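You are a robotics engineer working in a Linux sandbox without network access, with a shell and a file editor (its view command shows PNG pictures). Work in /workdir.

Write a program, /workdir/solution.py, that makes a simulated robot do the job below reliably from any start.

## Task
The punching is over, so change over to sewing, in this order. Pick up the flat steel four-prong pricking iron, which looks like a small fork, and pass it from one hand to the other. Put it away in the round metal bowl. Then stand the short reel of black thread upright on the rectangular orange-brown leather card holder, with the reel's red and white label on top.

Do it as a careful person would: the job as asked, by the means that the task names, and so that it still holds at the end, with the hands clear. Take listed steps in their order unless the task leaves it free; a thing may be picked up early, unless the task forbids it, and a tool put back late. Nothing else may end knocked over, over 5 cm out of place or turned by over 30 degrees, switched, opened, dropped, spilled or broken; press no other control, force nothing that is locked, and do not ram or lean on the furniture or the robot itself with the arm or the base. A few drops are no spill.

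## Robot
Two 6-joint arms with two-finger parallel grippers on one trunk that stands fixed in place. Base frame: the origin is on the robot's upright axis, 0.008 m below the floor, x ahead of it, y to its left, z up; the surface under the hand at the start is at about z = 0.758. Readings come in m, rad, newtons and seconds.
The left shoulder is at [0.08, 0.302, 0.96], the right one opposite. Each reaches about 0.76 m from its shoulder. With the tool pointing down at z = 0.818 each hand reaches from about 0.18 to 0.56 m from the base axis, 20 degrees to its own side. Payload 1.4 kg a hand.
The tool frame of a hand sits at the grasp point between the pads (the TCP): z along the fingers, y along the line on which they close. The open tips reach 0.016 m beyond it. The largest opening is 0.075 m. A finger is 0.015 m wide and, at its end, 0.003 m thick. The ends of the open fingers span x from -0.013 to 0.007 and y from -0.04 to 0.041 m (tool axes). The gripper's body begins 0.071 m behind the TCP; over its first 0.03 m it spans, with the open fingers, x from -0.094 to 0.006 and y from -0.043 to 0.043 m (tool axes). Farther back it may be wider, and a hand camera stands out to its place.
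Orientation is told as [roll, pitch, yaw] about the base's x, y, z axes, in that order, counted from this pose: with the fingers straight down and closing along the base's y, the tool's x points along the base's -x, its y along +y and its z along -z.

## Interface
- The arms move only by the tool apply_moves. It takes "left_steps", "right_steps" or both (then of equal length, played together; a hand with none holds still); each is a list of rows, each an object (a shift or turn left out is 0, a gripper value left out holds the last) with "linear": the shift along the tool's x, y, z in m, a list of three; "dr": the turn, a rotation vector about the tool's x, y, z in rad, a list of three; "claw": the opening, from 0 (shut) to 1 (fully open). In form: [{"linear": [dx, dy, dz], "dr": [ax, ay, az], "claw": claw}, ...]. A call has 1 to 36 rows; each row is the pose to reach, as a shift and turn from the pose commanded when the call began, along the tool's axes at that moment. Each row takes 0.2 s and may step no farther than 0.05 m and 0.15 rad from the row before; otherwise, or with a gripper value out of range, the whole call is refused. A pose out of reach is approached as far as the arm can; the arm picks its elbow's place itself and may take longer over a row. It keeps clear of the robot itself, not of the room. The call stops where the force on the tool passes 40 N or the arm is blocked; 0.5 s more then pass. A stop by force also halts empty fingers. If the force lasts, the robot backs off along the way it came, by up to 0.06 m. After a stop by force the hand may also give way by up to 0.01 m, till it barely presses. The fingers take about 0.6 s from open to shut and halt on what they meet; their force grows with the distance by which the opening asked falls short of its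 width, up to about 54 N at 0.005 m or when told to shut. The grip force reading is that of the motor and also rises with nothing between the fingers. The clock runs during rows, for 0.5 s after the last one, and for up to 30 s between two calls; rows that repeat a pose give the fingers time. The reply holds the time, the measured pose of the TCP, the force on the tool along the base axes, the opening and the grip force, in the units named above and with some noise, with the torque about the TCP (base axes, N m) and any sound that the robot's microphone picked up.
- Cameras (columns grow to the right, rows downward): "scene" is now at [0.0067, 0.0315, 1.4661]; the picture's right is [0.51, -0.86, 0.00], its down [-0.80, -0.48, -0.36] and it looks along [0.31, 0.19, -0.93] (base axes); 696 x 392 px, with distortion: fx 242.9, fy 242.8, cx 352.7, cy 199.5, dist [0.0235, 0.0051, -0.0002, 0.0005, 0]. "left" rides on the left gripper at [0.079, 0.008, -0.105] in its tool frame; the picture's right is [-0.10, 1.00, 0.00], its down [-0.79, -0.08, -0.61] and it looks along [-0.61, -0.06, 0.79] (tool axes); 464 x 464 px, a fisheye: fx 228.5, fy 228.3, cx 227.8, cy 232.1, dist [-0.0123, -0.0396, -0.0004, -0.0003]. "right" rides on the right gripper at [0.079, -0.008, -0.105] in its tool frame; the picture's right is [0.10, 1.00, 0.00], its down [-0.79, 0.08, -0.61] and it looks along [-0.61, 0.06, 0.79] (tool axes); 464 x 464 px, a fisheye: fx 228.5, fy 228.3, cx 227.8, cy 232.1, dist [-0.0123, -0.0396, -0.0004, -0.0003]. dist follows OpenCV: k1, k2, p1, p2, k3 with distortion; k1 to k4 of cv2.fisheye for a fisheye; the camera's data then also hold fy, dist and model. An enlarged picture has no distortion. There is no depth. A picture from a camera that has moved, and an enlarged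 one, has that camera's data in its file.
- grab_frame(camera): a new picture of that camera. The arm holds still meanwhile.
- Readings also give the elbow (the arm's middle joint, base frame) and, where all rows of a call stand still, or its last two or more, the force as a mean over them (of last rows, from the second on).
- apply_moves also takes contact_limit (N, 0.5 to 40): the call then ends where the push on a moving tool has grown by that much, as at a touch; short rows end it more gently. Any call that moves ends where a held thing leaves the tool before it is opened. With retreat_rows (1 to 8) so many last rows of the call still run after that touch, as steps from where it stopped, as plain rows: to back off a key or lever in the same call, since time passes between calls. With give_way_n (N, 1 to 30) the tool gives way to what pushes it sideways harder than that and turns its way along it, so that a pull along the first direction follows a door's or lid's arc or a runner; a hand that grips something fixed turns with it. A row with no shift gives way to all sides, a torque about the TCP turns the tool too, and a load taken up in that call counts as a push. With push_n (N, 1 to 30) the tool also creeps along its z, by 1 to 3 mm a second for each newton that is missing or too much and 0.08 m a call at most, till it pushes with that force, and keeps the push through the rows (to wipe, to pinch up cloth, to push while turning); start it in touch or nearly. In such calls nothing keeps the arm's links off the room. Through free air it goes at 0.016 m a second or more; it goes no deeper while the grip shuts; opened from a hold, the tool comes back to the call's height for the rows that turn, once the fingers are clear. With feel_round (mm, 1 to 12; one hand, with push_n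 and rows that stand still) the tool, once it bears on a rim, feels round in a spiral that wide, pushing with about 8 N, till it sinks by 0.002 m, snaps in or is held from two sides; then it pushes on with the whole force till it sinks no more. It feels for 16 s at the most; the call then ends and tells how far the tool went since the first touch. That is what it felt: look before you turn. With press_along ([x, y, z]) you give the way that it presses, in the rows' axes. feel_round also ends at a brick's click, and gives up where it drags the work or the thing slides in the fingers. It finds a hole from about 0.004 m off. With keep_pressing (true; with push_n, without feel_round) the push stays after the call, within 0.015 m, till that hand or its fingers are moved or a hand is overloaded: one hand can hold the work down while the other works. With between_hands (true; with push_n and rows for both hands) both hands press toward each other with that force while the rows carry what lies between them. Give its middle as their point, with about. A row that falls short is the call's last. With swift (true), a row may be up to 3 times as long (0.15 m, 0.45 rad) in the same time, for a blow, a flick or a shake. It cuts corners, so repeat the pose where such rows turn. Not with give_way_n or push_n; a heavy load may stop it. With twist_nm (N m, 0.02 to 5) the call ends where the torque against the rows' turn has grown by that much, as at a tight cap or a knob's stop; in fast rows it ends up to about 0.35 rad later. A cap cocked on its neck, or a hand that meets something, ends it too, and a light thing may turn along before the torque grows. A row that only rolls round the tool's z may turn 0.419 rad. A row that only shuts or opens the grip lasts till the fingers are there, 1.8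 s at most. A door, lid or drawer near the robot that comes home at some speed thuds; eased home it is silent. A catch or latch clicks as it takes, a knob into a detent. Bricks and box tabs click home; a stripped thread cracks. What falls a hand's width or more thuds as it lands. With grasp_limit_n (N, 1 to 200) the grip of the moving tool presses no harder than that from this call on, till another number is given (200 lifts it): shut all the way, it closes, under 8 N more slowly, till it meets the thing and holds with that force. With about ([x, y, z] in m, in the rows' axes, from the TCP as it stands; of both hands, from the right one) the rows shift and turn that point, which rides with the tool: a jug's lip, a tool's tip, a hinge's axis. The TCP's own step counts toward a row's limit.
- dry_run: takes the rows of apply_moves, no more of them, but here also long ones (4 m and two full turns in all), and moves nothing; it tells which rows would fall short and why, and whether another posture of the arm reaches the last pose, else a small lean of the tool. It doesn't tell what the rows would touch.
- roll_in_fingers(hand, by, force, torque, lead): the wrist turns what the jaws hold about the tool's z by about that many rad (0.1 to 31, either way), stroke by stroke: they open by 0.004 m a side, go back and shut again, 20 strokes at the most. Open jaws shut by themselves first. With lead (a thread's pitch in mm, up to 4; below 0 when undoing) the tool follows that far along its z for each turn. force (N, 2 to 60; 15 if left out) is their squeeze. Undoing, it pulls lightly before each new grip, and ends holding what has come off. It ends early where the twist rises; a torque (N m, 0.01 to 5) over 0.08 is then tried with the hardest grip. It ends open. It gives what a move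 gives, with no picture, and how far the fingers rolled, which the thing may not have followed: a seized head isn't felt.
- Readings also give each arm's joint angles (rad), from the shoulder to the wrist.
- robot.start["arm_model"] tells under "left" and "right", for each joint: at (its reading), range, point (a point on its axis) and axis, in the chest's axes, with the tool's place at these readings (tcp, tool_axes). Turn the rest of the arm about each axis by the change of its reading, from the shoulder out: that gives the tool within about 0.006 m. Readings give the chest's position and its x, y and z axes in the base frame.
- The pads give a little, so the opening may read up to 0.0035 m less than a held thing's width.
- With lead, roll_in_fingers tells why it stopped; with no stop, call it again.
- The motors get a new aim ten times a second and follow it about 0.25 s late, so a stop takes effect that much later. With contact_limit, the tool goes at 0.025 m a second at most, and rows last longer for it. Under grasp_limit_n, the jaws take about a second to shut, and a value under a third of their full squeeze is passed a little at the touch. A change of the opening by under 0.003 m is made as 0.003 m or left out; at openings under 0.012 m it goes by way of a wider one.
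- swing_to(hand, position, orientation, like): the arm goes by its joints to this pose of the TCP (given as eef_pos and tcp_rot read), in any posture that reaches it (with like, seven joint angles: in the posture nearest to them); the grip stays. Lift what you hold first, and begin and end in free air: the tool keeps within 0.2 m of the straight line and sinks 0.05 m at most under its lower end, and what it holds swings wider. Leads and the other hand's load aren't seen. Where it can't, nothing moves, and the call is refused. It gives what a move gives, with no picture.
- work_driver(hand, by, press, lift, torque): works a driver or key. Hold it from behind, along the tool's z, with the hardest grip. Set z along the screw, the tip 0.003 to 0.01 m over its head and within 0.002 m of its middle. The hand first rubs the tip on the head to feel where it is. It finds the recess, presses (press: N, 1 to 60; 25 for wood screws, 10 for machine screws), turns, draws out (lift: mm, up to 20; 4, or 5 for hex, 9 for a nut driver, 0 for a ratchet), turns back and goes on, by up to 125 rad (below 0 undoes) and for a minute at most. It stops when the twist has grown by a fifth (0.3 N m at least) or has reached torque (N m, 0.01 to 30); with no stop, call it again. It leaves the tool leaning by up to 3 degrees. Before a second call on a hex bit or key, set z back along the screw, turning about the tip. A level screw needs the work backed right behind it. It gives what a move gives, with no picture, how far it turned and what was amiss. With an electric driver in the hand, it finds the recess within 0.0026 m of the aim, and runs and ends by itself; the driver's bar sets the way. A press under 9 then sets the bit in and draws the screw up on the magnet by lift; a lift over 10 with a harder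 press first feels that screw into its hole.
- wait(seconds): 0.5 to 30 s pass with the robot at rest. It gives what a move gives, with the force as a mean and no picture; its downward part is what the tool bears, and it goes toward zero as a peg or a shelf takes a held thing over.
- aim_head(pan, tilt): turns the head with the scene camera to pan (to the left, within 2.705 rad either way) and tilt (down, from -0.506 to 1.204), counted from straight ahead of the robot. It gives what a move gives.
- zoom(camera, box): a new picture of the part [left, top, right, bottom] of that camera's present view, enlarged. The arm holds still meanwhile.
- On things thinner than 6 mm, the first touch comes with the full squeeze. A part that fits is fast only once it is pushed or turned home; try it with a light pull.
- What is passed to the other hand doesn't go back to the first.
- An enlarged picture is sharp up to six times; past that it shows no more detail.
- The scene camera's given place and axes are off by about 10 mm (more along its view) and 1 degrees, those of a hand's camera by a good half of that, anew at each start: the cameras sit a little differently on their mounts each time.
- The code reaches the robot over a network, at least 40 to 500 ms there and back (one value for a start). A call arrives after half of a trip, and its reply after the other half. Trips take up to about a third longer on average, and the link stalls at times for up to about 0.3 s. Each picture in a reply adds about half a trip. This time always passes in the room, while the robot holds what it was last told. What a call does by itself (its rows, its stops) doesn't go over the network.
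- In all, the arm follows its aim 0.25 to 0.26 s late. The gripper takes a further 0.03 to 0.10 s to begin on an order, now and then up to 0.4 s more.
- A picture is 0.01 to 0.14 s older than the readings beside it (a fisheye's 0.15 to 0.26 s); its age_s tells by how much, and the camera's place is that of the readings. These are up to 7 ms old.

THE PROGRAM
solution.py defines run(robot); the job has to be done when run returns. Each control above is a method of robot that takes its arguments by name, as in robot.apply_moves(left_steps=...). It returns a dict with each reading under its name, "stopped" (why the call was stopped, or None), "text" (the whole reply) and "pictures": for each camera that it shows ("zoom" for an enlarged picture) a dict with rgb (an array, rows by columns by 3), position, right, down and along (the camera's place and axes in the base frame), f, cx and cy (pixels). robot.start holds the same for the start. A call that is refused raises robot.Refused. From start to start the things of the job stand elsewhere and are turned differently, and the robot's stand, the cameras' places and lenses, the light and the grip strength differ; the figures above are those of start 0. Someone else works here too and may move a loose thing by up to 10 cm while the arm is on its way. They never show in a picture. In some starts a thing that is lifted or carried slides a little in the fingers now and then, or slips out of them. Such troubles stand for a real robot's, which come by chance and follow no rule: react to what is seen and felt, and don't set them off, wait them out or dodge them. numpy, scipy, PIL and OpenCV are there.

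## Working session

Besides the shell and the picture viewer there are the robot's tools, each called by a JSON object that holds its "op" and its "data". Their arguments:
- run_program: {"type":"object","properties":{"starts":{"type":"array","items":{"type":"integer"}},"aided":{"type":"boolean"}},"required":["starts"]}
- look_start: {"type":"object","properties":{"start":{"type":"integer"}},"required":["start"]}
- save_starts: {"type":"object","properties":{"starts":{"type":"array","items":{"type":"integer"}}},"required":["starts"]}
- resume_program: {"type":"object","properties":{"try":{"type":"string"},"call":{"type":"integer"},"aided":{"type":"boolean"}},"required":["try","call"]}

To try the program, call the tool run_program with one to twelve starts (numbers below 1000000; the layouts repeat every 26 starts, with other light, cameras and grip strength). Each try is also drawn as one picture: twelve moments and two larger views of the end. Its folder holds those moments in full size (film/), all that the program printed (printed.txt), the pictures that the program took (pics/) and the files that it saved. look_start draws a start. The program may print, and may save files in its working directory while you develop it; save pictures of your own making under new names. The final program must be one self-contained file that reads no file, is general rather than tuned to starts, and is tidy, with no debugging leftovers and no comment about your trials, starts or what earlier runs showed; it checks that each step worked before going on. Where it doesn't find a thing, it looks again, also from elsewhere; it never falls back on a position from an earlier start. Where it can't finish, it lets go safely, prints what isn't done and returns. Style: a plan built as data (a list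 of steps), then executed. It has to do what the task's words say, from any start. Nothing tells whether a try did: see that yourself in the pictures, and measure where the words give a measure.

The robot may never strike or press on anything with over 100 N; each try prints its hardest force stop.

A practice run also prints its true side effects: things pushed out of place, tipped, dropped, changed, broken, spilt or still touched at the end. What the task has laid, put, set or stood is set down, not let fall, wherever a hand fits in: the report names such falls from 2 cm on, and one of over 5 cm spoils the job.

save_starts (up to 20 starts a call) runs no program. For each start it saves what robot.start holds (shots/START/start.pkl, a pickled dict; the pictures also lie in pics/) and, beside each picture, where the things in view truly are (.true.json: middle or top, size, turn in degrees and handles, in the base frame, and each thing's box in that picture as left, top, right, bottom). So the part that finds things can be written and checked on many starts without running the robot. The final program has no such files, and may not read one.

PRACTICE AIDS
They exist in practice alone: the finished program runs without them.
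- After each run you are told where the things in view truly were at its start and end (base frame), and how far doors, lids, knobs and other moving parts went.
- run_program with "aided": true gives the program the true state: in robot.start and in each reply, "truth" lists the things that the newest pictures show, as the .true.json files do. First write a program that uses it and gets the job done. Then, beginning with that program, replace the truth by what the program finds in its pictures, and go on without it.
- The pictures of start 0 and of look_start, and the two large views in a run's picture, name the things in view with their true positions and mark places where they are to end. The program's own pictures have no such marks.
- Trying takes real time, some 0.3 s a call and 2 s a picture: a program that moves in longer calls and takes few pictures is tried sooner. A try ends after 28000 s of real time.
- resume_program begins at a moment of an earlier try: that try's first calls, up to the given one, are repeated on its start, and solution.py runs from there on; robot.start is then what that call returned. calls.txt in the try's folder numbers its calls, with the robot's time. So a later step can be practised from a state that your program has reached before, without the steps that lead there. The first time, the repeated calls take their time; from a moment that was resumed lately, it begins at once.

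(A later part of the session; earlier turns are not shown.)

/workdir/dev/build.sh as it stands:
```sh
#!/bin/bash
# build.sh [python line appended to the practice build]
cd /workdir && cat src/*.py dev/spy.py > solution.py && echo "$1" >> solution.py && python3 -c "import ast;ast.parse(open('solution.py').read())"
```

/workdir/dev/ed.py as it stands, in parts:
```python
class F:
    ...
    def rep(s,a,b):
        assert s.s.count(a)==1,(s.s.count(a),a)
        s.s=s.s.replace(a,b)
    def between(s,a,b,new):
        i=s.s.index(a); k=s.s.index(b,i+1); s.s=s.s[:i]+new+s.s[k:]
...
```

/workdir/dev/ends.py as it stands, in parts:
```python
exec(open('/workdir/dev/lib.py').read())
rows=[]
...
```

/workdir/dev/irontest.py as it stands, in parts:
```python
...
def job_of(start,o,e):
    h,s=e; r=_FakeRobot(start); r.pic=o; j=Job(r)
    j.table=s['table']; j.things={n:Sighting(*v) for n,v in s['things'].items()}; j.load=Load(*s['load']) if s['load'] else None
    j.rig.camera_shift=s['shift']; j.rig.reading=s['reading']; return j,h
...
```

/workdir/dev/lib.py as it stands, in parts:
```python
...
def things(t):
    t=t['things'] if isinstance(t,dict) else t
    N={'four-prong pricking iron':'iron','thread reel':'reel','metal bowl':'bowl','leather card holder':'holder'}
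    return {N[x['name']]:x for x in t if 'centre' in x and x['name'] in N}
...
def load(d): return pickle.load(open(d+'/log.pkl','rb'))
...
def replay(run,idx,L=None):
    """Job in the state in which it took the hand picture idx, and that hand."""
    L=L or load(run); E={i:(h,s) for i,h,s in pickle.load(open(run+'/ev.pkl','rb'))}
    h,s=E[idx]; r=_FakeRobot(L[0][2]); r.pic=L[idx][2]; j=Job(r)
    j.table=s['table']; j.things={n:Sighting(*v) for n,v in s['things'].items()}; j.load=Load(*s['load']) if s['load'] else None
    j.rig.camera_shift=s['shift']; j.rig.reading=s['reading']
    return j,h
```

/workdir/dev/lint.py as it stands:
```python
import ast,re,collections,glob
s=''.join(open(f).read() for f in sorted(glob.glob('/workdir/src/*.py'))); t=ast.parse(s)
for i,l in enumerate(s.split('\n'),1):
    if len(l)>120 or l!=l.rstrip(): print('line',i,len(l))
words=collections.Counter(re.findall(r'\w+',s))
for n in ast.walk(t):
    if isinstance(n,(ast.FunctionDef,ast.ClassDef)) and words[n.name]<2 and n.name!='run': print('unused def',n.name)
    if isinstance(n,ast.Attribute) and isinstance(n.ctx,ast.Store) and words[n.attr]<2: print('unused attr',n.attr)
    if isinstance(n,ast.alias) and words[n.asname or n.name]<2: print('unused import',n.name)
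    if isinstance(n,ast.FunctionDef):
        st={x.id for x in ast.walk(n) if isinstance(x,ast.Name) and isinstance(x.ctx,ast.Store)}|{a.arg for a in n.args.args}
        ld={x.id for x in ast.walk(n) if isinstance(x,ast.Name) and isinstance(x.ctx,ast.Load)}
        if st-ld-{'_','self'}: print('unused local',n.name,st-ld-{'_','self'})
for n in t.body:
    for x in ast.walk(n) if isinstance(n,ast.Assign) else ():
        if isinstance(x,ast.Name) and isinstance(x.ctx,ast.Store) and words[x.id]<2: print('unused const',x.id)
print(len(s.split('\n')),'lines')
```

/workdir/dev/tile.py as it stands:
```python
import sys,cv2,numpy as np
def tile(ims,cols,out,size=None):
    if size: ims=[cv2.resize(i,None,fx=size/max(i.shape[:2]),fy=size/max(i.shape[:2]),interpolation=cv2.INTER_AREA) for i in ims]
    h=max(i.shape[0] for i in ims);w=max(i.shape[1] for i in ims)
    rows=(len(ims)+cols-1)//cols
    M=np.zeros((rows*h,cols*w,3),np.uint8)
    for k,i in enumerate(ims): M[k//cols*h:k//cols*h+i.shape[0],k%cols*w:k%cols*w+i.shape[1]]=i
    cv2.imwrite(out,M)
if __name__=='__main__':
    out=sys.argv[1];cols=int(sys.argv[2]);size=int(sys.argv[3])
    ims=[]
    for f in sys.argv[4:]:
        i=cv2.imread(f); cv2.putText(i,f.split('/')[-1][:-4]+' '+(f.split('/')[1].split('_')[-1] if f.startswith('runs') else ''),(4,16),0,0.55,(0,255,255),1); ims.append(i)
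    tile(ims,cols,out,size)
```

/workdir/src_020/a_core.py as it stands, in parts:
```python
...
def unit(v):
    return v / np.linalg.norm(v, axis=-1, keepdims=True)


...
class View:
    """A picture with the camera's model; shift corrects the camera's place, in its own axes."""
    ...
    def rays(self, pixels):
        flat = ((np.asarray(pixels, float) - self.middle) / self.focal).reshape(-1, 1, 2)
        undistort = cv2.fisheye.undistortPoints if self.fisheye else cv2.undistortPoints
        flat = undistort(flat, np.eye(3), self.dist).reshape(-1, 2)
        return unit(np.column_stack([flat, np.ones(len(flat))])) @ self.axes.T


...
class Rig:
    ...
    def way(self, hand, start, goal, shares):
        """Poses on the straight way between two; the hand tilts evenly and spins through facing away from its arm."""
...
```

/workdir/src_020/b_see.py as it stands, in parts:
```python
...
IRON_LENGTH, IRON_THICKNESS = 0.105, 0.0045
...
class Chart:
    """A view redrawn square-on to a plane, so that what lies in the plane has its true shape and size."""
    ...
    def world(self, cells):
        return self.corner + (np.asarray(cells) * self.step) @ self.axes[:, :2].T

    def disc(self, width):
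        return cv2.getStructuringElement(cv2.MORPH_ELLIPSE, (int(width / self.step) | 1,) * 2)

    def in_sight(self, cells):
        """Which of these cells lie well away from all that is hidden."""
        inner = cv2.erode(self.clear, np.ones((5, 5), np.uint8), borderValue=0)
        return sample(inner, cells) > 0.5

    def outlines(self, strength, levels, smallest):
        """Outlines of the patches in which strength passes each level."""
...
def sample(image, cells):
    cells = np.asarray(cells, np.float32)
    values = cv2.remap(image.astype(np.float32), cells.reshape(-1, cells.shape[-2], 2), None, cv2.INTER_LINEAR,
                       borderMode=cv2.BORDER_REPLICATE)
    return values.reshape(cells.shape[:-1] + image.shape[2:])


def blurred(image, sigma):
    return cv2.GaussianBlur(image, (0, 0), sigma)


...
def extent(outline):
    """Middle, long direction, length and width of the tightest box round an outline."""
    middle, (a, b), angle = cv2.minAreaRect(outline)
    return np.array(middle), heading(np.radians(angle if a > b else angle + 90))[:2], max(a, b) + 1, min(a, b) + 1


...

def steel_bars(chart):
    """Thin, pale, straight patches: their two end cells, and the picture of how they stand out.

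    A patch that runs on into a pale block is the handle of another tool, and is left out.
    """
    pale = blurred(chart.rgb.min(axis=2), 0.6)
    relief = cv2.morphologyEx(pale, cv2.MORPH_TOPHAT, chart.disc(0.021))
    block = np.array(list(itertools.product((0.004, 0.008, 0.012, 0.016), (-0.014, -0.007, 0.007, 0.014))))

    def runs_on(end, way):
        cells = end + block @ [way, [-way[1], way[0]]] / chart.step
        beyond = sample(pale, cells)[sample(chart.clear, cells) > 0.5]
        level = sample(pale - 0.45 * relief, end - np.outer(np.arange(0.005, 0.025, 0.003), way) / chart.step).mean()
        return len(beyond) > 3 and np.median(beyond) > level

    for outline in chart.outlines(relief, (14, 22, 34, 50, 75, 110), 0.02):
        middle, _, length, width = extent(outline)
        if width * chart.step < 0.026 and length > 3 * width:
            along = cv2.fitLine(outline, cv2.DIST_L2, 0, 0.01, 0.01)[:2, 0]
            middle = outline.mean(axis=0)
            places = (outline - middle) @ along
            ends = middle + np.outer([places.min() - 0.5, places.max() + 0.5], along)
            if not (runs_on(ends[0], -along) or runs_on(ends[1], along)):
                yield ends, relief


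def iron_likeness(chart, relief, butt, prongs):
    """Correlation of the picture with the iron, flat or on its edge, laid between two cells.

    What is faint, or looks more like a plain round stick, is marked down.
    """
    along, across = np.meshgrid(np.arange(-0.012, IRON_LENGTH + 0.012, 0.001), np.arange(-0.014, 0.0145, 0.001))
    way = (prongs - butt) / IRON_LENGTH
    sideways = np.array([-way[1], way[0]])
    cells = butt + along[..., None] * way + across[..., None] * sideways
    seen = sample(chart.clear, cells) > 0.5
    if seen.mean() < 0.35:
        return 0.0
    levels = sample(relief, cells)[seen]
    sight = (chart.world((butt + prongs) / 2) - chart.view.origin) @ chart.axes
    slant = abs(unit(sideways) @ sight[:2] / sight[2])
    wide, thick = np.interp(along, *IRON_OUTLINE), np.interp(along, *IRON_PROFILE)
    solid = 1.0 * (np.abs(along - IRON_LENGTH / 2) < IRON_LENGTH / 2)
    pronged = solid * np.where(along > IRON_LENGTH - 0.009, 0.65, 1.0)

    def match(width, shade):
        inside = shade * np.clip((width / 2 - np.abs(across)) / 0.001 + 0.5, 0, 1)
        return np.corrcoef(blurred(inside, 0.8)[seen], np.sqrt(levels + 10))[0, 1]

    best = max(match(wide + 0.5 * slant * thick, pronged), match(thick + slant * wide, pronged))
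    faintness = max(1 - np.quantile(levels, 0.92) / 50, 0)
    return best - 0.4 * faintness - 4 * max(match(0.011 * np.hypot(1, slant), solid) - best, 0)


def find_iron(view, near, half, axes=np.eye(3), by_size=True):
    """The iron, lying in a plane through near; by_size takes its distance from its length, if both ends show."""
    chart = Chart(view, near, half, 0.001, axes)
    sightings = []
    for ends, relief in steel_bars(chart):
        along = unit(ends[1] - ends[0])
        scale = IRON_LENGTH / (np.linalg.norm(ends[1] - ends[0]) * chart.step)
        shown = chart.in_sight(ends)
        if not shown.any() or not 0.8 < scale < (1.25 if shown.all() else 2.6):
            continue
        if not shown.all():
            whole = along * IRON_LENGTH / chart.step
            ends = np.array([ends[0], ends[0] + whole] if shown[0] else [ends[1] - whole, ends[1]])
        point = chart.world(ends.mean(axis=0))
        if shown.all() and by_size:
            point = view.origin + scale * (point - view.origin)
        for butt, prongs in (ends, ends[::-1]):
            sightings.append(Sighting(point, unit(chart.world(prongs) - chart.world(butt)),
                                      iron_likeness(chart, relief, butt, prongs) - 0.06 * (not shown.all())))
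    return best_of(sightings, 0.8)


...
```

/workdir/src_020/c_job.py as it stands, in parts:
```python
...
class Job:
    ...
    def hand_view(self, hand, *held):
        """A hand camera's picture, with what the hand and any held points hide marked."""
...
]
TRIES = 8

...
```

View /workdir/dev/v.png

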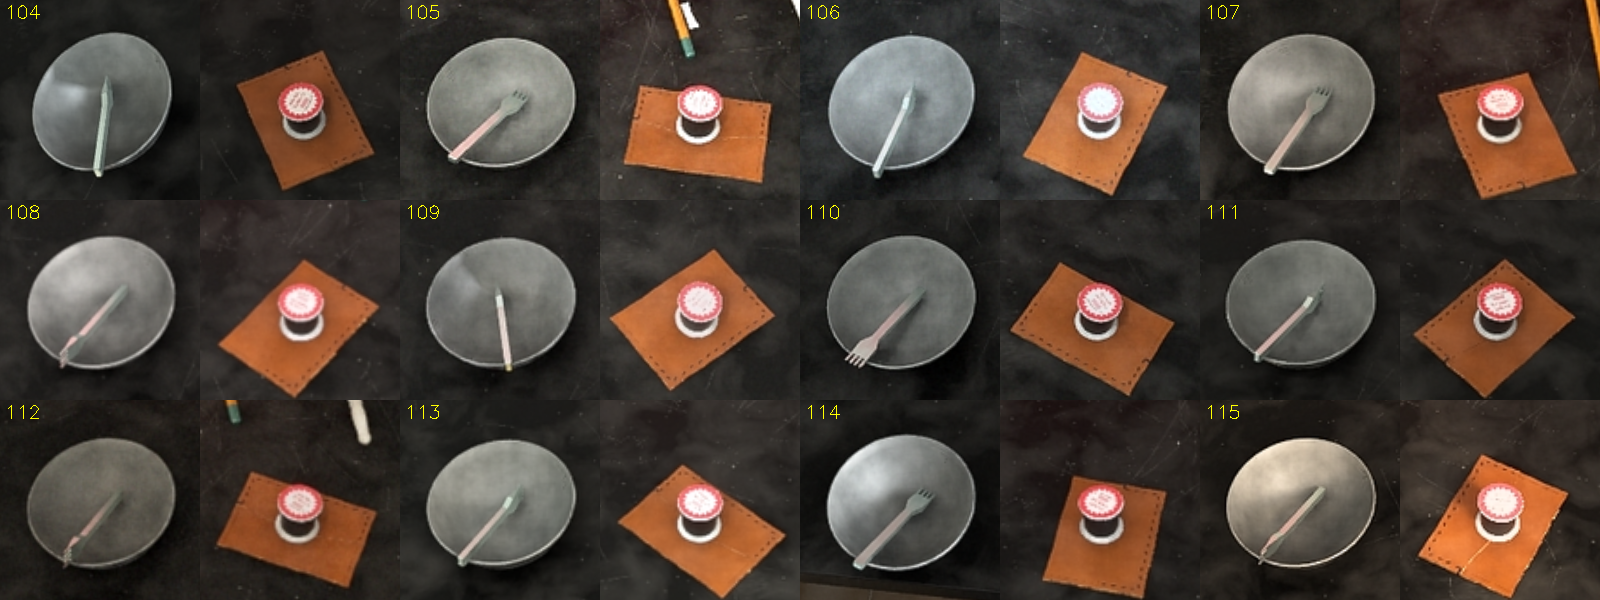

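{"op": "run_program", "data": {"starts": [116,117,118,119,120,121,122,123,124,125,126,127]}}

```text
start 116: the program ran to its end; ended at 162 s after 105 calls; force stops 0; side effects: none; picture: runs/021_start116/film.png
truly, at the start (base frame, m): four-prong pricking iron middle [0.407, -0.074, 0.758], turned -134.0 degrees; metal bowl top [0.376, 0.174, 0.757], turned 162.0 degrees; thread reel middle [0.266, 0.124, 0.771], turned 166.0 degrees; leather card holder middle [0.604, 0.001, 0.757], turned -94.0 degrees; metal bowl middle [0.376, 0.174, 0.776], turned 162.0 degrees
truly, at the end (base frame, m): four-prong pricking iron middle [0.359, 0.18, 0.786], turned 161.0 degrees; metal bowl top [0.376, 0.174, 0.757], turned 162.0 degrees; thread reel middle [0.606, 0.001, 0.773], turned 133.0 degrees; leather card holder middle [0.603, 0.001, 0.757], turned -94.0 degrees; metal bowl middle [0.376, 0.174, 0.776], turned 162.0 degrees

start 117: the program ran to its end; ended at 162 s after 105 calls; force stops 0; side effects: none; picture: runs/021_start117/film.png
truly, at the start (base frame, m): four-prong pricking iron middle [0.332, -0.129, 0.749], turned 73.0 degrees; metal bowl top [0.339, 0.165, 0.748], turned 155.0 degrees; thread reel middle [0.429, 0.004, 0.761], turned 12.0 degrees; leather card holder middle [0.494, -0.199, 0.748], turned -176.0 degrees; metal bowl middle [0.339, 0.165, 0.767], turned 155.0 degrees
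truly, at the end (base frame, m): four-prong pricking iron middle [0.326, 0.177, 0.773], turned -28.0 degrees; metal bowl top [0.34, 0.165, 0.748], turned 155.0 degrees; thread reel middle [0.496, -0.202, 0.764], turned -15.0 degrees; leather card holder middle [0.494, -0.199, 0.748], turned -176.0 degrees; metal bowl middle [0.34, 0.165, 0.767], turned 155.0 degrees

start 118: the program ran to its end; ended at 190 s after 123 calls; force stops 0; side effects: none; picture: runs/021_start118/film.png
truly, at the start (base frame, m): four-prong pricking iron middle [0.452, -0.146, 0.753], turned 21.0 degrees; metal bowl top [0.509, 0.039, 0.752], turned 121.0 degrees; thread reel middle [0.372, -0.061, 0.766], turned 42.0 degrees; leather card holder middle [0.652, 0.03, 0.752], turned 159.0 degrees; metal bowl middle [0.509, 0.039, 0.771], turned 121.0 degrees
truly, at the end (base frame, m): four-prong pricking iron middle [0.495, 0.048, 0.781], turned -33.0 degrees; metal bowl top [0.509, 0.039, 0.752], turned 120.0 degrees; thread reel middle [0.654, 0.028, 0.768], turned 42.0 degrees; leather card holder middle [0.651, 0.03, 0.752], turned 159.0 degrees

start 119: the program ran to its end; ended at 145 s after 97 calls; force stops 0; side effects: none; picture: runs/021_start119/film.png
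truly, at the start (base frame, m): four-prong pricking iron middle [0.414, -0.176, 0.76], turned 5.0 degrees; metal bowl top [0.511, 0.037, 0.759], turned -131.0 degrees; thread reel middle [0.566, -0.109, 0.773], turned 42.0 degrees; leather card holder middle [0.588, -0.23, 0.759], turned 8.0 degrees; metal bowl middle [0.511, 0.037, 0.779], turned -131.0 degrees
truly, at the end (base frame, m): four-prong pricking iron middle [0.527, 0.029, 0.789], turned -27.0 degrees; metal bowl top [0.509, 0.038, 0.759], turned -132.0 degrees; thread reel middle [0.591, -0.236, 0.776], turned 28.0 degrees; leather card holder middle [0.588, -0.23, 0.759], turned 8.0 degrees

start 120: the program ran to its end; ended at 327 s after 188 calls; force stops 0; side effects: none; picture: runs/021_start120/film.png
truly, at the start (base frame, m): four-prong pricking iron middle [0.398, -0.237, 0.752], turned -54.0 degrees; metal bowl top [0.443, 0.23, 0.751], turned -26.0 degrees; thread reel middle [0.383, -0.042, 0.765], turned 138.0 degrees; leather card holder middle [0.548, -0.012, 0.751], turned 39.0 degrees; metal bowl middle [0.443, 0.23, 0.77], turned -26.0 degrees
truly, at the end (base frame, m): four-prong pricking iron middle [0.428, 0.234, 0.78], turned -5.0 degrees; metal bowl top [0.443, 0.23, 0.751], turned -26.0 degrees; thread reel middle [0.547, -0.01, 0.767], turned 130.0 degrees; leather card holder middle [0.548, -0.012, 0.751], turned 39.0 degrees; metal bowl middle [0.443, 0.23, 0.77], turned -26.0 degrees; double-sided tape roll middle [0.653, 0.476, 0.758], turned -88.0 degrees
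Trying to pick up the pricking iron: the move was stopped (stopped in row 11 (right hand): the held thing left the tool; the commanded pose is now the measured one).
Trying to pick up the pricking iron: the move was stopped (stopped in row 9 (right hand): the held thing left the tool; the commanded pose is now the measured one).
Trying to pick up the pricking iron: the move was stopped (stopped in row 9 (right hand): the held thing left the tool; the commanded pose is now the measured one).
Trying to pick up the pricking iron: the move was stopped (stopped in row 10 (right hand): the held thing left the tool; the commanded pose is now the measured one).

start 121: the program ran to its end; ended at 181 s after 115 calls; force stops 0; side effects: none; picture: runs/021_start121/film.png
truly, at the start (base frame, m): four-prong pricking iron middle [0.408, -0.188, 0.748], turned -47.0 degrees; metal bowl top [0.419, 0.157, 0.747], turned -176.0 degrees; thread reel middle [0.522, 0.106, 0.76], turned -173.0 degrees; leather card holder middle [0.569, -0.021, 0.747], turned 167.0 degrees; metal bowl middle [0.419, 0.157, 0.766], turned -176.0 degrees
truly, at the end (base frame, m): four-prong pricking iron middle [0.405, 0.164, 0.775], turned -15.0 degrees; metal bowl top [0.42, 0.157, 0.747], turned -176.0 degrees; thread reel middle [0.574, -0.019, 0.763], turned 147.0 degrees; leather card holder middle [0.568, -0.022, 0.747], turned 167.0 degrees; metal bowl middle [0.42, 0.157, 0.766], turned -176.0 degrees

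start 122: the program ran to its end; ended at 172 s after 101 calls; force stops 0; side effects: none; picture: runs/021_start122/film.png
truly, at the start (base frame, m): four-prong pricking iron middle [0.301, -0.049, 0.745], turned 95.0 degrees; metal bowl top [0.46, 0.252, 0.745], turned -3.0 degrees; thread reel middle [0.467, 0.063, 0.758], turned 63.0 degrees; leather card holder middle [0.545, -0.077, 0.745], turned -75.0 degrees; metal bowl middle [0.46, 0.252, 0.764], turned -3.0 degrees
truly, at the end (base frame, m): four-prong pricking iron middle [0.445, 0.254, 0.773], turned -8.0 degrees; metal bowl top [0.46, 0.252, 0.745], turned -3.0 degrees; thread reel middle [0.546, -0.077, 0.761], turned 46.0 degrees; leather card holder middle [0.545, -0.077, 0.745], turned -75.0 degrees; metal bowl middle [0.46, 0.252, 0.764], turned -3.0 degrees

start 123: the program ran to its end; ended at 165 s after 100 calls; force stops 0; side effects: none; picture: runs/021_start123/film.png
truly, at the start (base frame, m): four-prong pricking iron middle [0.535, -0.286, 0.758], turned -140.0 degrees; metal bowl top [0.506, 0.181, 0.757], turned -27.0 degrees; thread reel middle [0.354, 0.046, 0.771], turned 107.0 degrees; leather card holder middle [0.62, -0.067, 0.757], turned -112.0 degrees; metal bowl middle [0.506, 0.181, 0.776], turned -27.0 degrees
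truly, at the end (base frame, m): four-prong pricking iron middle [0.486, 0.178, 0.783], turned 166.0 degrees; metal bowl top [0.505, 0.181, 0.757], turned -27.0 degrees; thread reel middle [0.626, -0.066, 0.774], turned 79.0 degrees; leather card holder middle [0.62, -0.067, 0.757], turned -112.0 degrees; metal bowl middle [0.505, 0.181, 0.776], turned -27.0 degrees

start 124: the program ran to its end; ended at 187 s after 109 calls; force stops 0; side effects: none; picture: runs/021_start124/film.png
truly, at the start (base frame, m): four-prong pricking iron middle [0.532, -0.171, 0.743], turned -72.0 degrees; metal bowl top [0.377, 0.228, 0.742], turned -139.0 degrees; thread reel middle [0.358, -0.126, 0.755], turned 21.0 degrees; leather card holder middle [0.578, -0.056, 0.742], turned 31.0 degrees; metal bowl middle [0.377, 0.228, 0.761], turned -139.0 degrees
truly, at the end (base frame, m): four-prong pricking iron middle [0.359, 0.226, 0.767], turned -7.0 degrees; metal bowl top [0.377, 0.228, 0.742], turned -139.0 degrees; thread reel middle [0.579, -0.057, 0.758], turned 16.0 degrees; leather card holder middle [0.578, -0.056, 0.742], turned 31.0 degrees; metal bowl middle [0.377, 0.228, 0.761], turned -139.0 degrees; double-sided tape roll middle [0.642, 0.466, 0.749], turned -86.0 degrees

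start 125: the program ran to its end; ended at 176 s after 102 calls; force stops 0; side effects: none; picture: runs/021_start125/film.png
truly, at the start (base frame, m): four-prong pricking iron middle [0.463, -0.267, 0.745], turned -107.0 degrees; metal bowl top [0.387, 0.213, 0.744], turned -117.0 degrees; thread reel middle [0.39, 0.1, 0.758], turned 72.0 degrees; leather card holder middle [0.468, -0.02, 0.744], turned -157.0 degrees; metal bowl middle [0.387, 0.213, 0.763], turned -117.0 degrees
truly, at the end (base frame, m): four-prong pricking iron middle [0.376, 0.215, 0.776], turned -17.0 degrees; metal bowl top [0.387, 0.213, 0.744], turned -117.0 degrees; thread reel middle [0.47, -0.021, 0.76], turned 22.0 degrees; leather card holder middle [0.468, -0.02, 0.744], turned -157.0 degrees; metal bowl middle [0.387, 0.213, 0.763], turned -117.0 degrees

start 126: the program ran to its end; ended at 175 s after 111 calls; force stops 0; side effects: none; picture: runs/021_start126/film.png
truly, at the start (base frame, m): four-prong pricking iron middle [0.429, -0.237, 0.75], turned -160.0 degrees; metal bowl top [0.446, 0.106, 0.749], turned 97.0 degrees; thread reel middle [0.419, -0.127, 0.763], turned -48.0 degrees; leather card holder middle [0.654, -0.093, 0.749], turned -41.0 degrees; metal bowl middle [0.446, 0.106, 0.769], turned 97.0 degrees
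truly, at the end (base frame, m): four-prong pricking iron middle [0.427, 0.116, 0.778], turned 152.0 degrees; metal bowl top [0.441, 0.109, 0.749], turned 98.0 degrees; thread reel middle [0.659, -0.093, 0.766], turned -53.0 degrees; leather card holder middle [0.653, -0.094, 0.749], turned -41.0 degrees; metal bowl middle [0.441, 0.109, 0.769], turned 98.0 degrees

start 127: the program ran to its end; ended at 164 s after 104 calls; force stops 0; side effects: none; picture: runs/021_start127/film.png
truly, at the start (base frame, m): four-prong pricking iron middle [0.396, -0.15, 0.748], turned 133.0 degrees; metal bowl top [0.395, 0.076, 0.747], turned -20.0 degrees; thread reel middle [0.485, -0.082, 0.76], turned 107.0 degrees; leather card holder middle [0.604, -0.14, 0.747], turned 115.0 degrees; metal bowl middle [0.395, 0.076, 0.766], turned -20.0 degrees
truly, at the end (base frame, m): four-prong pricking iron middle [0.38, 0.084, 0.776], turned -34.0 degrees; metal bowl top [0.395, 0.076, 0.747], turned -20.0 degrees; thread reel middle [0.619, -0.138, 0.763], turned 96.0 degrees; leather card holder middle [0.603, -0.141, 0.747], turned 115.0 degrees; metal bowl middle [0.395, 0.076, 0.766], turned -20.0 degrees
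```

```bash
cd /workdir && dev/build.sh ""; tail -22 runs/021_start127/calls.txt | cut -c1-200
```

```text
83 134.7 s apply_moves
84 134.8 s grab_frame
85 138.3 s apply_moves
86 139.9 s apply_moves
87 140.0 s grab_frame
88 142.0 s apply_moves
89 143.4 s apply_moves
90 143.5 s grab_frame
91 145.3 s apply_moves
92 145.4 s grab_frame
93 146.9 s apply_moves
94 148.2 s apply_moves
95 150.0 s apply_moves
96 151.8 s apply_moves
97 153.2 s apply_moves
98 156.0 s apply_moves
99 157.8 s apply_moves
100 162.4 s apply_moves
101 163.5 s aim_head
102 163.6 s grab_frame
103 163.8 s zoom
104 163.9 s zoom
```

{"op": "run_program", "data": {"starts": [120,127], "aided": true}}

```text
start 120: the program ran to its end; ended at 172 s after 98 calls; force stops 0; side effects: none; picture: runs/022_start120/film.png
truly, at the start (base frame, m): four-prong pricking iron middle [0.398, -0.237, 0.752], turned -54.0 degrees; metal bowl top [0.443, 0.23, 0.751], turned -26.0 degrees; thread reel middle [0.383, -0.042, 0.765], turned 138.0 degrees; leather card holder middle [0.548, -0.012, 0.751], turned 39.0 degrees; metal bowl middle [0.443, 0.23, 0.77], turned -26.0 degrees
truly, at the end (base frame, m): four-prong pricking iron middle [0.428, 0.233, 0.78], turned -4.0 degrees; metal bowl top [0.443, 0.23, 0.751], turned -26.0 degrees; thread reel middle [0.551, -0.007, 0.767], turned 130.0 degrees; leather card holder middle [0.548, -0.012, 0.751], turned 39.0 degrees; metal bowl middle [0.443, 0.23, 0.77], turned -26.0 degrees; double-sided tape roll middle [0.653, 0.476, 0.758], turned -88.0 degrees

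start 127: the program ran to its end; ended at 324 s after 193 calls; force stops 0; side effects: none; picture: runs/022_start127/film.png
truly, at the start (base frame, m): four-prong pricking iron middle [0.396, -0.15, 0.748], turned 133.0 degrees; metal bowl top [0.395, 0.076, 0.747], turned -20.0 degrees; thread reel middle [0.485, -0.082, 0.76], turned 107.0 degrees; leather card holder middle [0.604, -0.14, 0.747], turned 115.0 degrees; metal bowl middle [0.395, 0.076, 0.766], turned -20.0 degrees
truly, at the end (base frame, m): four-prong pricking iron middle [0.382, 0.087, 0.776], turned -35.0 degrees; metal bowl top [0.395, 0.076, 0.747], turned -20.0 degrees; thread reel middle [0.603, -0.144, 0.763], turned 96.0 degrees; leather card holder middle [0.604, -0.14, 0.747], turned 115.0 degrees; metal bowl middle [0.395, 0.076, 0.766], turned -20.0 degrees
Trying to pick up the pricking iron: the iron is not between the fingers.
Trying to pick up the pricking iron: the iron is not between the fingers.
Trying to pick up the pricking iron: the iron is not between the fingers.
Trying to pick up the pricking iron: the iron is not between the fingers.
```

```bash
cd /workdir && sed -n '2,44p' runs/022_start127/trace.txt | grep -v "survey\|== find" | cut -c1-200
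```

```text
[4] {left: [1.8, -1.9, 13.9], right: [1.0, -10.1, 4.4]}
[9] == pick_iron 10.1
[12] glance right iron (at, [392.4, -154.1, 741.6], ax, -45, 0, local, [45.9, -1.2, 108.4], score, 0.99) (err, [-3.6, -4.1, -8.4])
[16] glance right iron (at, [395.4, -154.0, 742.5], ax, -45, 0, local, [34.6, -2.5, 40.7], score, 0.94) (err, [-0.6, -4.0, -7.5])
[21] touch True [372.3, -131.2, 759.1] [-3.9, -1.5, 6.3]
[22] SETBACK the iron is not between the fingers
[32] == pick_iron 51.6
[35] glance right iron (at, [392.4, -153.8, 740.9], ax, -45, 0, local, [30.3, 0.7, 99.9], score, 0.98) (err, [-3.6, -3.8, -9.1])
[38] glance right iron (at, [395.2, -152.9, 741.7], ax, -45, 0, local, [34.3, -0.8, 41.6], score, 0.96) (err, [-0.8, -2.9, -8.3])
[43] touch True [372.5, -129.0, 759.4] [-1.9, -1.4, 5.7]
[44] SETBACK the iron is not between the fingers
[54] == pick_iron 91.2
[57] glance right iron (at, [392.9, -154.4, 743.8], ax, -45, 0, local, [31.1, -3.2, 98.3], score, 0.98) (err, [-3.1, -4.4, -6.2])
[60] glance right iron (at, [395.7, -153.5, 742.8], ax, -45, 0, local, [35.0, -1.8, 42.7], score, 0.95) (err, [-0.3, -3.5, -7.2])
[64] touch True [373.7, -129.8, 759.2] [-0.7, 0.2, 7.2]
[65] SETBACK the iron is not between the fingers
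[75] == pick_iron 129.5
[78] glance right iron (at, [392.2, -153.4, 741.0], ax, -45, 0, local, [29.8, -2.1, 101.5], score, 0.98) (err, [-3.8, -3.4, -9.0])
[81] glance right iron (at, [395.8, -153.7, 741.8], ax, -45, 0, local, [36.2, -3.0, 39.9], score, 0.94) (err, [-0.2, -3.7, -8.2])
[86] touch True [374.1, -129.7, 759.1] [-3.7, -1.6, 5.5]
[87] SETBACK the iron is not between the fingers
[97] == pick_iron 168.9
[100] glance right iron (at, [392.4, -154.2, 742.3], ax, -45, 0, local, [30.5, -3.2, 97.9], score, 0.98) (err, [-3.6, -4.2, -7.7])
[103] glance right iron (at, [394.7, -153.7, 742.2], ax, -45, 0, local, [34.3, -2.8, 44.4], score, 0.95) (err, [-1.3, -3.7, -7.8])
[109] touch True [372.7, -131.0, 759.2] [-1.7, -0.5, 6.0]
[111] grip right 0.0 -> 0.0061 54.4
[114]   held ([-0.3, 0.4, 0.1], 0.88)
[114] == pass_iron 198.7
[120]   held ([0.5, -0.1, 0.1], 0.89)
[120] load w [0.04, 0.0061] (believe, [399.1, -149.2, 839.8], -179, -1, local, [33.9, 0.0, 14.0]) (true, iron, [0.394, -0.146, 0.839], -1.0, 40, [0.828, 0.849], 120)
[122]   held ([0.7, -6.2, 10.4], 0.93)
[127]   held ([-4.5, -4.8, -1.7], 0.94)
[128]   fingers [-2.0, 4.0]
```

```bash
cd /workdir && cat > dev/x.py <<'E'
exec(open('/workdir/dev/lib.py').read())
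run=f'/workdir/runs/022_start127'; L=load(run); ims=[]
_b=best_of
def best_of(s,l):
    print('  scores',[round(x.score,2) for x in s]); return _b(s,l)
for idx in (22,44,110):
    j,h=replay(run,idx,L); view=j.hand_view(h); meant=j.things['iron']
    near = np.array([*meant.point[:2], j.table + IRON_THICKNESS]); print(idx,j.table)
    chart=Chart(view,near,.09,.001)
    print('  bars',[(round(float(np.linalg.norm(e[1]-e[0]))),chart.in_sight(e).tolist()) for e,_ in steel_bars(chart)])
    print('  ',find_iron(view,near,.09,by_size=False))
    if idx==22: ims+=[view.rgb,cv2.resize((chart.rgb*(0.4+.6*chart.clear[...,None])).astype(np.uint8),(464,464))]
cv2.imwrite('/workdir/dev/v.png',np.hstack(ims)[...,::-1])
E
python3 dev/x.py
```

```text
22 0.7431
  bars [(29, [False, False]), (50, [False, True]), (26, [False, False]), (28, [False, False]), (26, [False, False]), (27, [False, False]), (48, [False, False]), (26, [False, False]), (26, [False, False]), (34, [False, False]), (25, [True, False]), (60, [True, True])]
  scores [np.float64(0.01), np.float64(0.06)]
   None
44 0.7433640320239893
  bars [(28, [False, False]), (46, [False, True]), (27, [False, False]), (28, [False, False]), (40, [False, True]), (27, [False, False]), (28, [False, False]), (56, [False, False]), (27, [False, False]), (28, [False, False]), (43, [False, False]), (24, [True, False]), (24, [False, False]), (66, [True, True])]
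  scores [np.float64(0.06), np.float64(0.05)]
   None
110 0.7430680752861583
  bars [(26, [False, False]), (28, [False, False]), (103, [True, True]), (51, [False, True]), (26, [False, False]), (28, [False, False]), (102, [True, True]), (41, [False, True]), (26, [False, False]), (27, [False, False]), (101, [True, True]), (53, [False, False]), (25, [False, False]), (27, [False, False]), (101, [True, True]), (43, [False, False]), (24, [True, False]), (27, [True, True]), (23, [False, False]), (63, [True, True]), (40, [True, True])]
  scores [np.float64(0.92), np.float64(0.53), np.float64(0.1), np.float64(0.09), np.float64(0.93), np.float64(0.52), np.float64(0.14), np.float64(0.14), np.float64(0.92), np.float64(0.52), np.float64(0.93), np.float64(0.51)]
   Sighting(point=array([ 0.4, -0.2,  0.7]), axis=array([ 0.7, -0.7,  0. ]), score=np.float64(0.9258124011866447))
```

View /workdir/dev/v.png

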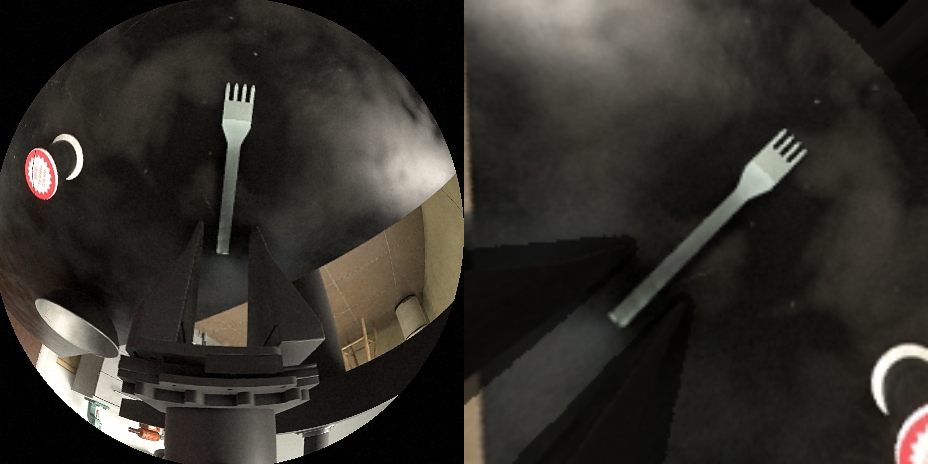

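```bash
cd /workdir && cat dev/irontest.py dev/cache.py; ls dev/cache | wc -l; nproc
```

```text
exec(open('/workdir/dev/lib.py').read())
from multiprocessing import Pool
def job_of(start,o,e):
    h,s=e; r=_FakeRobot(start); r.pic=o; j=Job(r)
    j.table=s['table']; j.things={n:Sighting(*v) for n,v in s['things'].items()}; j.load=Load(*s['load']) if s['load'] else None
    j.rig.camera_shift=s['shift']; j.rig.reading=s['reading']; return j,h
def one(f):
    start,items=pickle.load(open(f,'rb')); out=[]; nz=0
    for kind,i,o,T,e in items:
        if 'iron' not in T or 'bowl' not in T: continue
        I=T['iron']; table=T['bowl']['foot_top_z'][0]; c=np.array(I['centre']); ax=-heading(np.radians(I['yaw']))
        ontable=c[2]<table+.012
        if kind=='scene':
            v=View(o); nz+=1
            if not ontable and nz>4: continue
            r=v.rays([np.array(v.rgb.shape[1::-1])/2])[0]; m=v.origin+r*(table-v.origin[2])/r[2]; near=np.array([.47,-.15 if m[1]<0 else .2,table+.0045]); half=.29
        elif kind=='iron':
            j,h=job_of(start,o,e); v=j.hand_view(h); near=j.things['iron'].point; half=.2
        else: continue
        px=v.project(c+np.outer([-.06,.06],ax)); inview=ontable and (np.abs(c-near)[:2]<half-.06).all() and (px>0).all() and (px<v.rgb.shape[1::-1]).all()
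        for n in('bowl','reel'):
            q=KINDS[n].find(v,top(T[n]),.1) if kind=='scene' and n in T else j.things[n] if kind!='scene' else None
            if q: v.clear[silhouette(v,q.point+KINDS[n].radius*ring(24)@np.eye(2,3))]=0
        if inview:
            s=find_iron(v,near,half); ok=s is not None and np.linalg.norm((s.point-c)[:2])<.05
            out.append(('true',kind,f[-15:-4],i,round(float(s.score),2) if s else 0,ok,ok and s.axis@ax>.9,I['tilt']))
        v.clear[silhouette(v,c+.09*np.c_[ring(12),np.zeros(12)])]=0
        s=find_iron(v,near,half)
        if s and abs(s.point[2]-table)<.1: out.append(('false',kind,f[-15:-4],i,round(float(s.score),2),(s.point*1e3).round().tolist()))
    return out
if __name__=='__main__':
    R=sum(Pool().map(one,sorted(glob.glob('/workdir/dev/cache/*.pkl'))),[])
    for kind in('scene','iron'):
        t=[r for r in R if r[:2]==('true',kind)]; print(kind,len(t),np.percentile([r[4] for r in t],[0,2,10,50])*100)
        print(*[r[2:] for r in t if not r[6] or r[4]<.86][:25],sep='\n')
        fl=sorted([r[2:] for r in R if r[:2]==('false',kind)],key=lambda r:-r[2]); print('false',len(fl),*fl[:14],sep='\n')
# collects scene zooms and iron glances of runs into dev/cache/*.pkl
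exec(open('/workdir/dev/lib.py').read())
import os,re
os.makedirs('/workdir/dev/cache',exist_ok=True)
for r in sorted(sum([glob.glob(f'/workdir/runs/{p}*') for p in sys.argv[1:]],[])):
    f='/workdir/dev/cache/'+r.split('/')[-1]+'.pkl'
    if os.path.exists(f): continue
    L=load(r); E={i:(h,s) for i,h,s in pickle.load(open(r+'/ev.pkl','rb'))}; T={}; out=[]; n=0
    G={int(m[0]):m[1] for m in re.findall(r'\[(\d+)\] glance \w+ (\w+)',open(r+'/trace.txt').read())}
    for i,(nm,k,o) in enumerate(L[:330]):
        if o.get('pictures') and o.get('truth'): T.update(things(o['truth']))
        if nm=='zoom' and k['camera']=='scene': out.append(('scene',i,o['pictures']['zoom'],dict(T),None))
        elif i in G and i in E: out.append((G[i],i,o,dict(T),E[i]))
    pickle.dump((L[0][2],out),open(f,'wb'))
48
2
```

```bash
cd /workdir && python3 dev/cache.py 016 017 018 022 && cat > dev/x.py <<'E'
exec(open('/workdir/dev/irontest.py').read().split("def one")[0])
# features of the end test for true and false candidates that would pass without it
def feats(v,near,half):
    chart=Chart(v,near,half,.001); pale = blurred(chart.rgb.min(axis=2), 0.6)
    relief = cv2.morphologyEx(pale, cv2.MORPH_TOPHAT, chart.disc(0.021))
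    block = np.array(list(itertools.product((0.004, 0.008, 0.012, 0.016), (-0.014, -0.007, 0.007, 0.014))))
    out=[]
    for outline in chart.outlines(relief, (14, 22, 34, 50, 75, 110), 0.02):
        middle, _, length, width = extent(outline)
        if not(width * chart.step < 0.026 and length > 3 * width): continue
        along = cv2.fitLine(outline, cv2.DIST_L2, 0, 0.01, 0.01)[:2, 0]; middle = outline.mean(axis=0)
        places = (outline - middle) @ along; ends = middle + np.outer([places.min() - 0.5, places.max() + 0.5], along)
        if not chart.in_sight(ends).all() or not .8<105/np.linalg.norm(ends[1]-ends[0])<1.25: continue
        sc=max(iron_likeness(chart,relief,*e) for e in(ends,ends[::-1]))
        if sc<.8: continue
        f=[]
        for end,way in((ends[0],-along),(ends[1],along)):
            cells = end + block @ [way, [-way[1], way[0]]] / chart.step
            b = sample(pale, cells)[sample(chart.clear, cells) > 0.5]; b=np.median(b) if len(b)>3 else 0
            loc=sample(pale - 0.45 * relief, end - np.outer(np.arange(0.005, 0.025, 0.003), way) / chart.step).mean()
            whole=sample(pale-.45*relief,np.linspace(*ends,30)[2:-2]).mean()
            f.append((b/loc,b/max(loc,whole)))
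        out.append((chart.world(middle),sc,*np.max(f,axis=0)))
    return out
def one(f):
    start,items=pickle.load(open(f,'rb')); out=[]; nz=0
    for kind,i,o,T,e in items:
        if 'iron' not in T or 'bowl' not in T: continue
        table=T['bowl']['foot_top_z'][0]; c=np.array(T['iron']['centre'])
        if kind=='scene':
            v=View(o); nz+=1
            if c[2]>table+.012 and nz>4: continue
            r=v.rays([np.array(v.rgb.shape[1::-1])/2])[0]; m=v.origin+r*(table-v.origin[2])/r[2]; near=np.array([.47,-.15 if m[1]<0 else .2,table+.0045]); half=.29
        elif kind=='iron':
            j,h=job_of(start,o,e); v=j.hand_view(h); near=j.things['iron'].point; half=.2
        else: continue
        F=feats(v,near,half)
        for tr in(True,False):
            G=[x for x in F if (np.linalg.norm((x[0]-c)[:2])<.065)==tr]
            if G and (not tr or c[2]<table+.012): out.append((tr,kind,f[-15:-4],i,round(max(x[1] for x in G),2),round(min(x[2] for x in G),2),round(min(x[3] for x in G),2),(G[0][0][:2]*1e3).round().tolist()))
    return out
R=sum(Pool(2).map(one,sorted(glob.glob('/workdir/dev/cache/*.pkl'))),[])
p=lambda r:print(*[round(float(x),2) if isinstance(x,(float,np.floating)) else x for x in r[1:]])
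T=sorted([r for r in R if r[0]],key=lambda r:-r[5]); print('true',len(T)); [p(r) for r in T[:10]]
Fa=sorted([r for r in R if not r[0]],key=lambda r:r[6]); print('false',len(Fa)); [p(r) for r in Fa[:10]]
E
timeout 560 python3 dev/x.py
```

```text
true 561
iron 013_start56 208 0.86 1.25 1.18 [394.0, 110.0]
iron 013_start56 189 0.86 1.22 1.07 [392.0, 112.0]
scene 013_start56 166 0.97 1.21 1.21 [353.0, 112.0]
iron 013_start56 170 0.88 1.21 1.17 [385.0, 113.0]
scene 013_start56 107 0.96 1.18 1.18 [353.0, 112.0]
scene 013_start56 148 0.96 1.18 1.18 [352.0, 112.0]
scene 013_start56 204 0.96 1.18 1.18 [349.0, 113.0]
scene 013_start56 226 0.96 1.18 1.18 [352.0, 112.0]
scene 013_start56 89 0.96 1.17 1.17 [352.0, 112.0]
scene 013_start56 167 0.96 1.17 1.17 [353.0, 112.0]
false 66
scene 013_start56 126 0.81 0.31 0.31 [665.0, -134.0]
scene 013_start56 204 0.84 0.31 0.31 [665.0, -134.0]
scene 013_start56 185 0.84 0.32 0.32 [665.0, -134.0]
iron 011_start24 15 0.89 0.45 0.43 [212.0, -334.0]
iron 016_start77 15 0.85 0.8 0.62 [237.0, -141.0]
scene 011_start24 67 0.87 0.92 0.8 [244.0, 386.0]
scene 011_start24 66 0.92 0.95 0.95 [203.0, -374.0]
iron 013_start50 90 0.85 0.98 0.96 [659.0, -225.0]
scene 012_start46 11 0.8 1.02 1.02 [247.0, -383.0]
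iron 017_start84 23 0.95 1.04 1.04 [704.0, -194.0]
```

```bash
cd /workdir && PYTHONPATH=dev python3 - <<'E'
from ed import F
with F('src/b_see.py') as f:
    f.between('def steel_bars(chart):','def iron_likeness(','''def steel_bars(chart, relief):
    """The two end cells of each thin, straight patch that stands out."""
    for outline in chart.outlines(relief, (14, 22, 34, 50, 75, 110), 0.02):
        length, width = extent(outline)[2:]
        if width * chart.step < 0.026 and length > 3 * width:
            middle, along = outline.mean(axis=0), cv2.fitLine(outline, cv2.DIST_L2, 0, 0.01, 0.01)[:2, 0]
            places = (outline - middle) @ along
            yield middle + np.outer([places.min() - 0.5, places.max() + 0.5], along)


def ends_in_block(chart, pale, relief, start, end):
    """Whether a bar runs on into a pale block, as the handle of a mallet does."""
    way = unit(end - start)
    block = np.array(list(itertools.product((0.004, 0.008, 0.012, 0.016), (-0.014, -0.007, 0.007, 0.014))))
    cells = end + block @ [way, [-way[1], way[0]]] / chart.step
    beyond = sample(pale, cells)[sample(chart.clear, cells) > 0.5]
    levels = sample(pale - 0.45 * relief, np.linspace(end, start, 32))
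    return len(beyond) > 3 and np.median(beyond) > max(levels[2:8].mean(), levels[2:-2].mean())


''')
    f.between('def find_iron(view','        along = unit(ends[1] - ends[0])','''def find_iron(view, near, half, at_hand=False):
    """The iron, lying about level with near.

    Unless it is known to be at hand, its length tells its distance, and it has to be told from other tools' handles.
    """
    chart, sightings = Chart(view, near, half, 0.001), []
    pale = blurred(chart.rgb.min(axis=2), 0.6)
    relief = cv2.morphologyEx(pale, cv2.MORPH_TOPHAT, chart.disc(0.021))
    for ends in steel_bars(chart, relief):
        if not at_hand and any(ends_in_block(chart, pale, relief, *bar) for bar in (ends, ends[::-1])):
            continue
''')
    f.rep('if shown.all() and by_size:','if shown.all() and not at_hand:')
with F('src/c_job.py') as f:
    f.rep('by_size=False','at_hand=True')
    f.rep('TRIES = 8','TRIES = 12')
E
grep -n "find_iron\|by_size" src/*.py; python3 dev/lint.py
cat > dev/x.py <<'E'
exec(open('/workdir/dev/lib.py').read())
run=f'/workdir/runs/022_start127'; L=load(run)
for idx in (22,44,65,87,110):
    j,h=replay(run,idx,L); near = np.array([*j.things['iron'].point[:2], j.table + IRON_THICKNESS])
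    s=find_iron(j.hand_view(h),near,.09,at_hand=True); print(idx,s.point*1e3,round(s.score,2))
E
python3 dev/x.py; timeout 560 python3 dev/irontest.py | sed 's/np\.//g' | cut -c1-110 | head -50
```

```text
src/b_see.py:181:def find_iron(view, near, half, at_hand=False):
src/c_job.py:6:KINDS = {"iron": Kind(find_iron, IRON_THICKNESS, IRON_LENGTH / 2),
src/c_job.py:314:            iron = find_iron(self.hand_view(hand), near, 0.09, at_hand=True)
1333 lines
22 [ 398.8 -155.1  747.6] 0.92
44 [ 399.  -155.1  747.9] 0.92
65 [ 399.2 -155.1  747.7] 0.91
87 [ 398.9 -155.2  747.6] 0.92
110 [ 398.5 -154.5  747.6] 0.93
scene 178 [85. 92. 95. 98.]
('013_start52', 37, 0.85, True_, True_, 0)
false
1
('011_start24', 67, 0.87, [242.0, 382.0, 756.0])
iron 387 [ 0.  87.7 93.  97. ]
('016_start78', 15, 0, False, False, 0)
('017_start84', 16, 0, False, False, 0)
('018_start55', 112, 0.85, True_, True_, 0)
('018_start95', 16, 0, False, False, 0)
false
5
('013_start53', 42, 0.85, [211.0, -25.0, 762.0])
('013_start55', 41, 0.82, [661.0, -240.0, 746.0])
('016_start70', 12, 0.82, [279.0, 32.0, 760.0])
('013_start50', 90, 0.81, [664.0, -223.0, 764.0])
('013_start53', 45, 0.81, [289.0, -298.0, 763.0])
```

```bash
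cd /workdir && dev/build.sh ""
```

```text
(no output)
```

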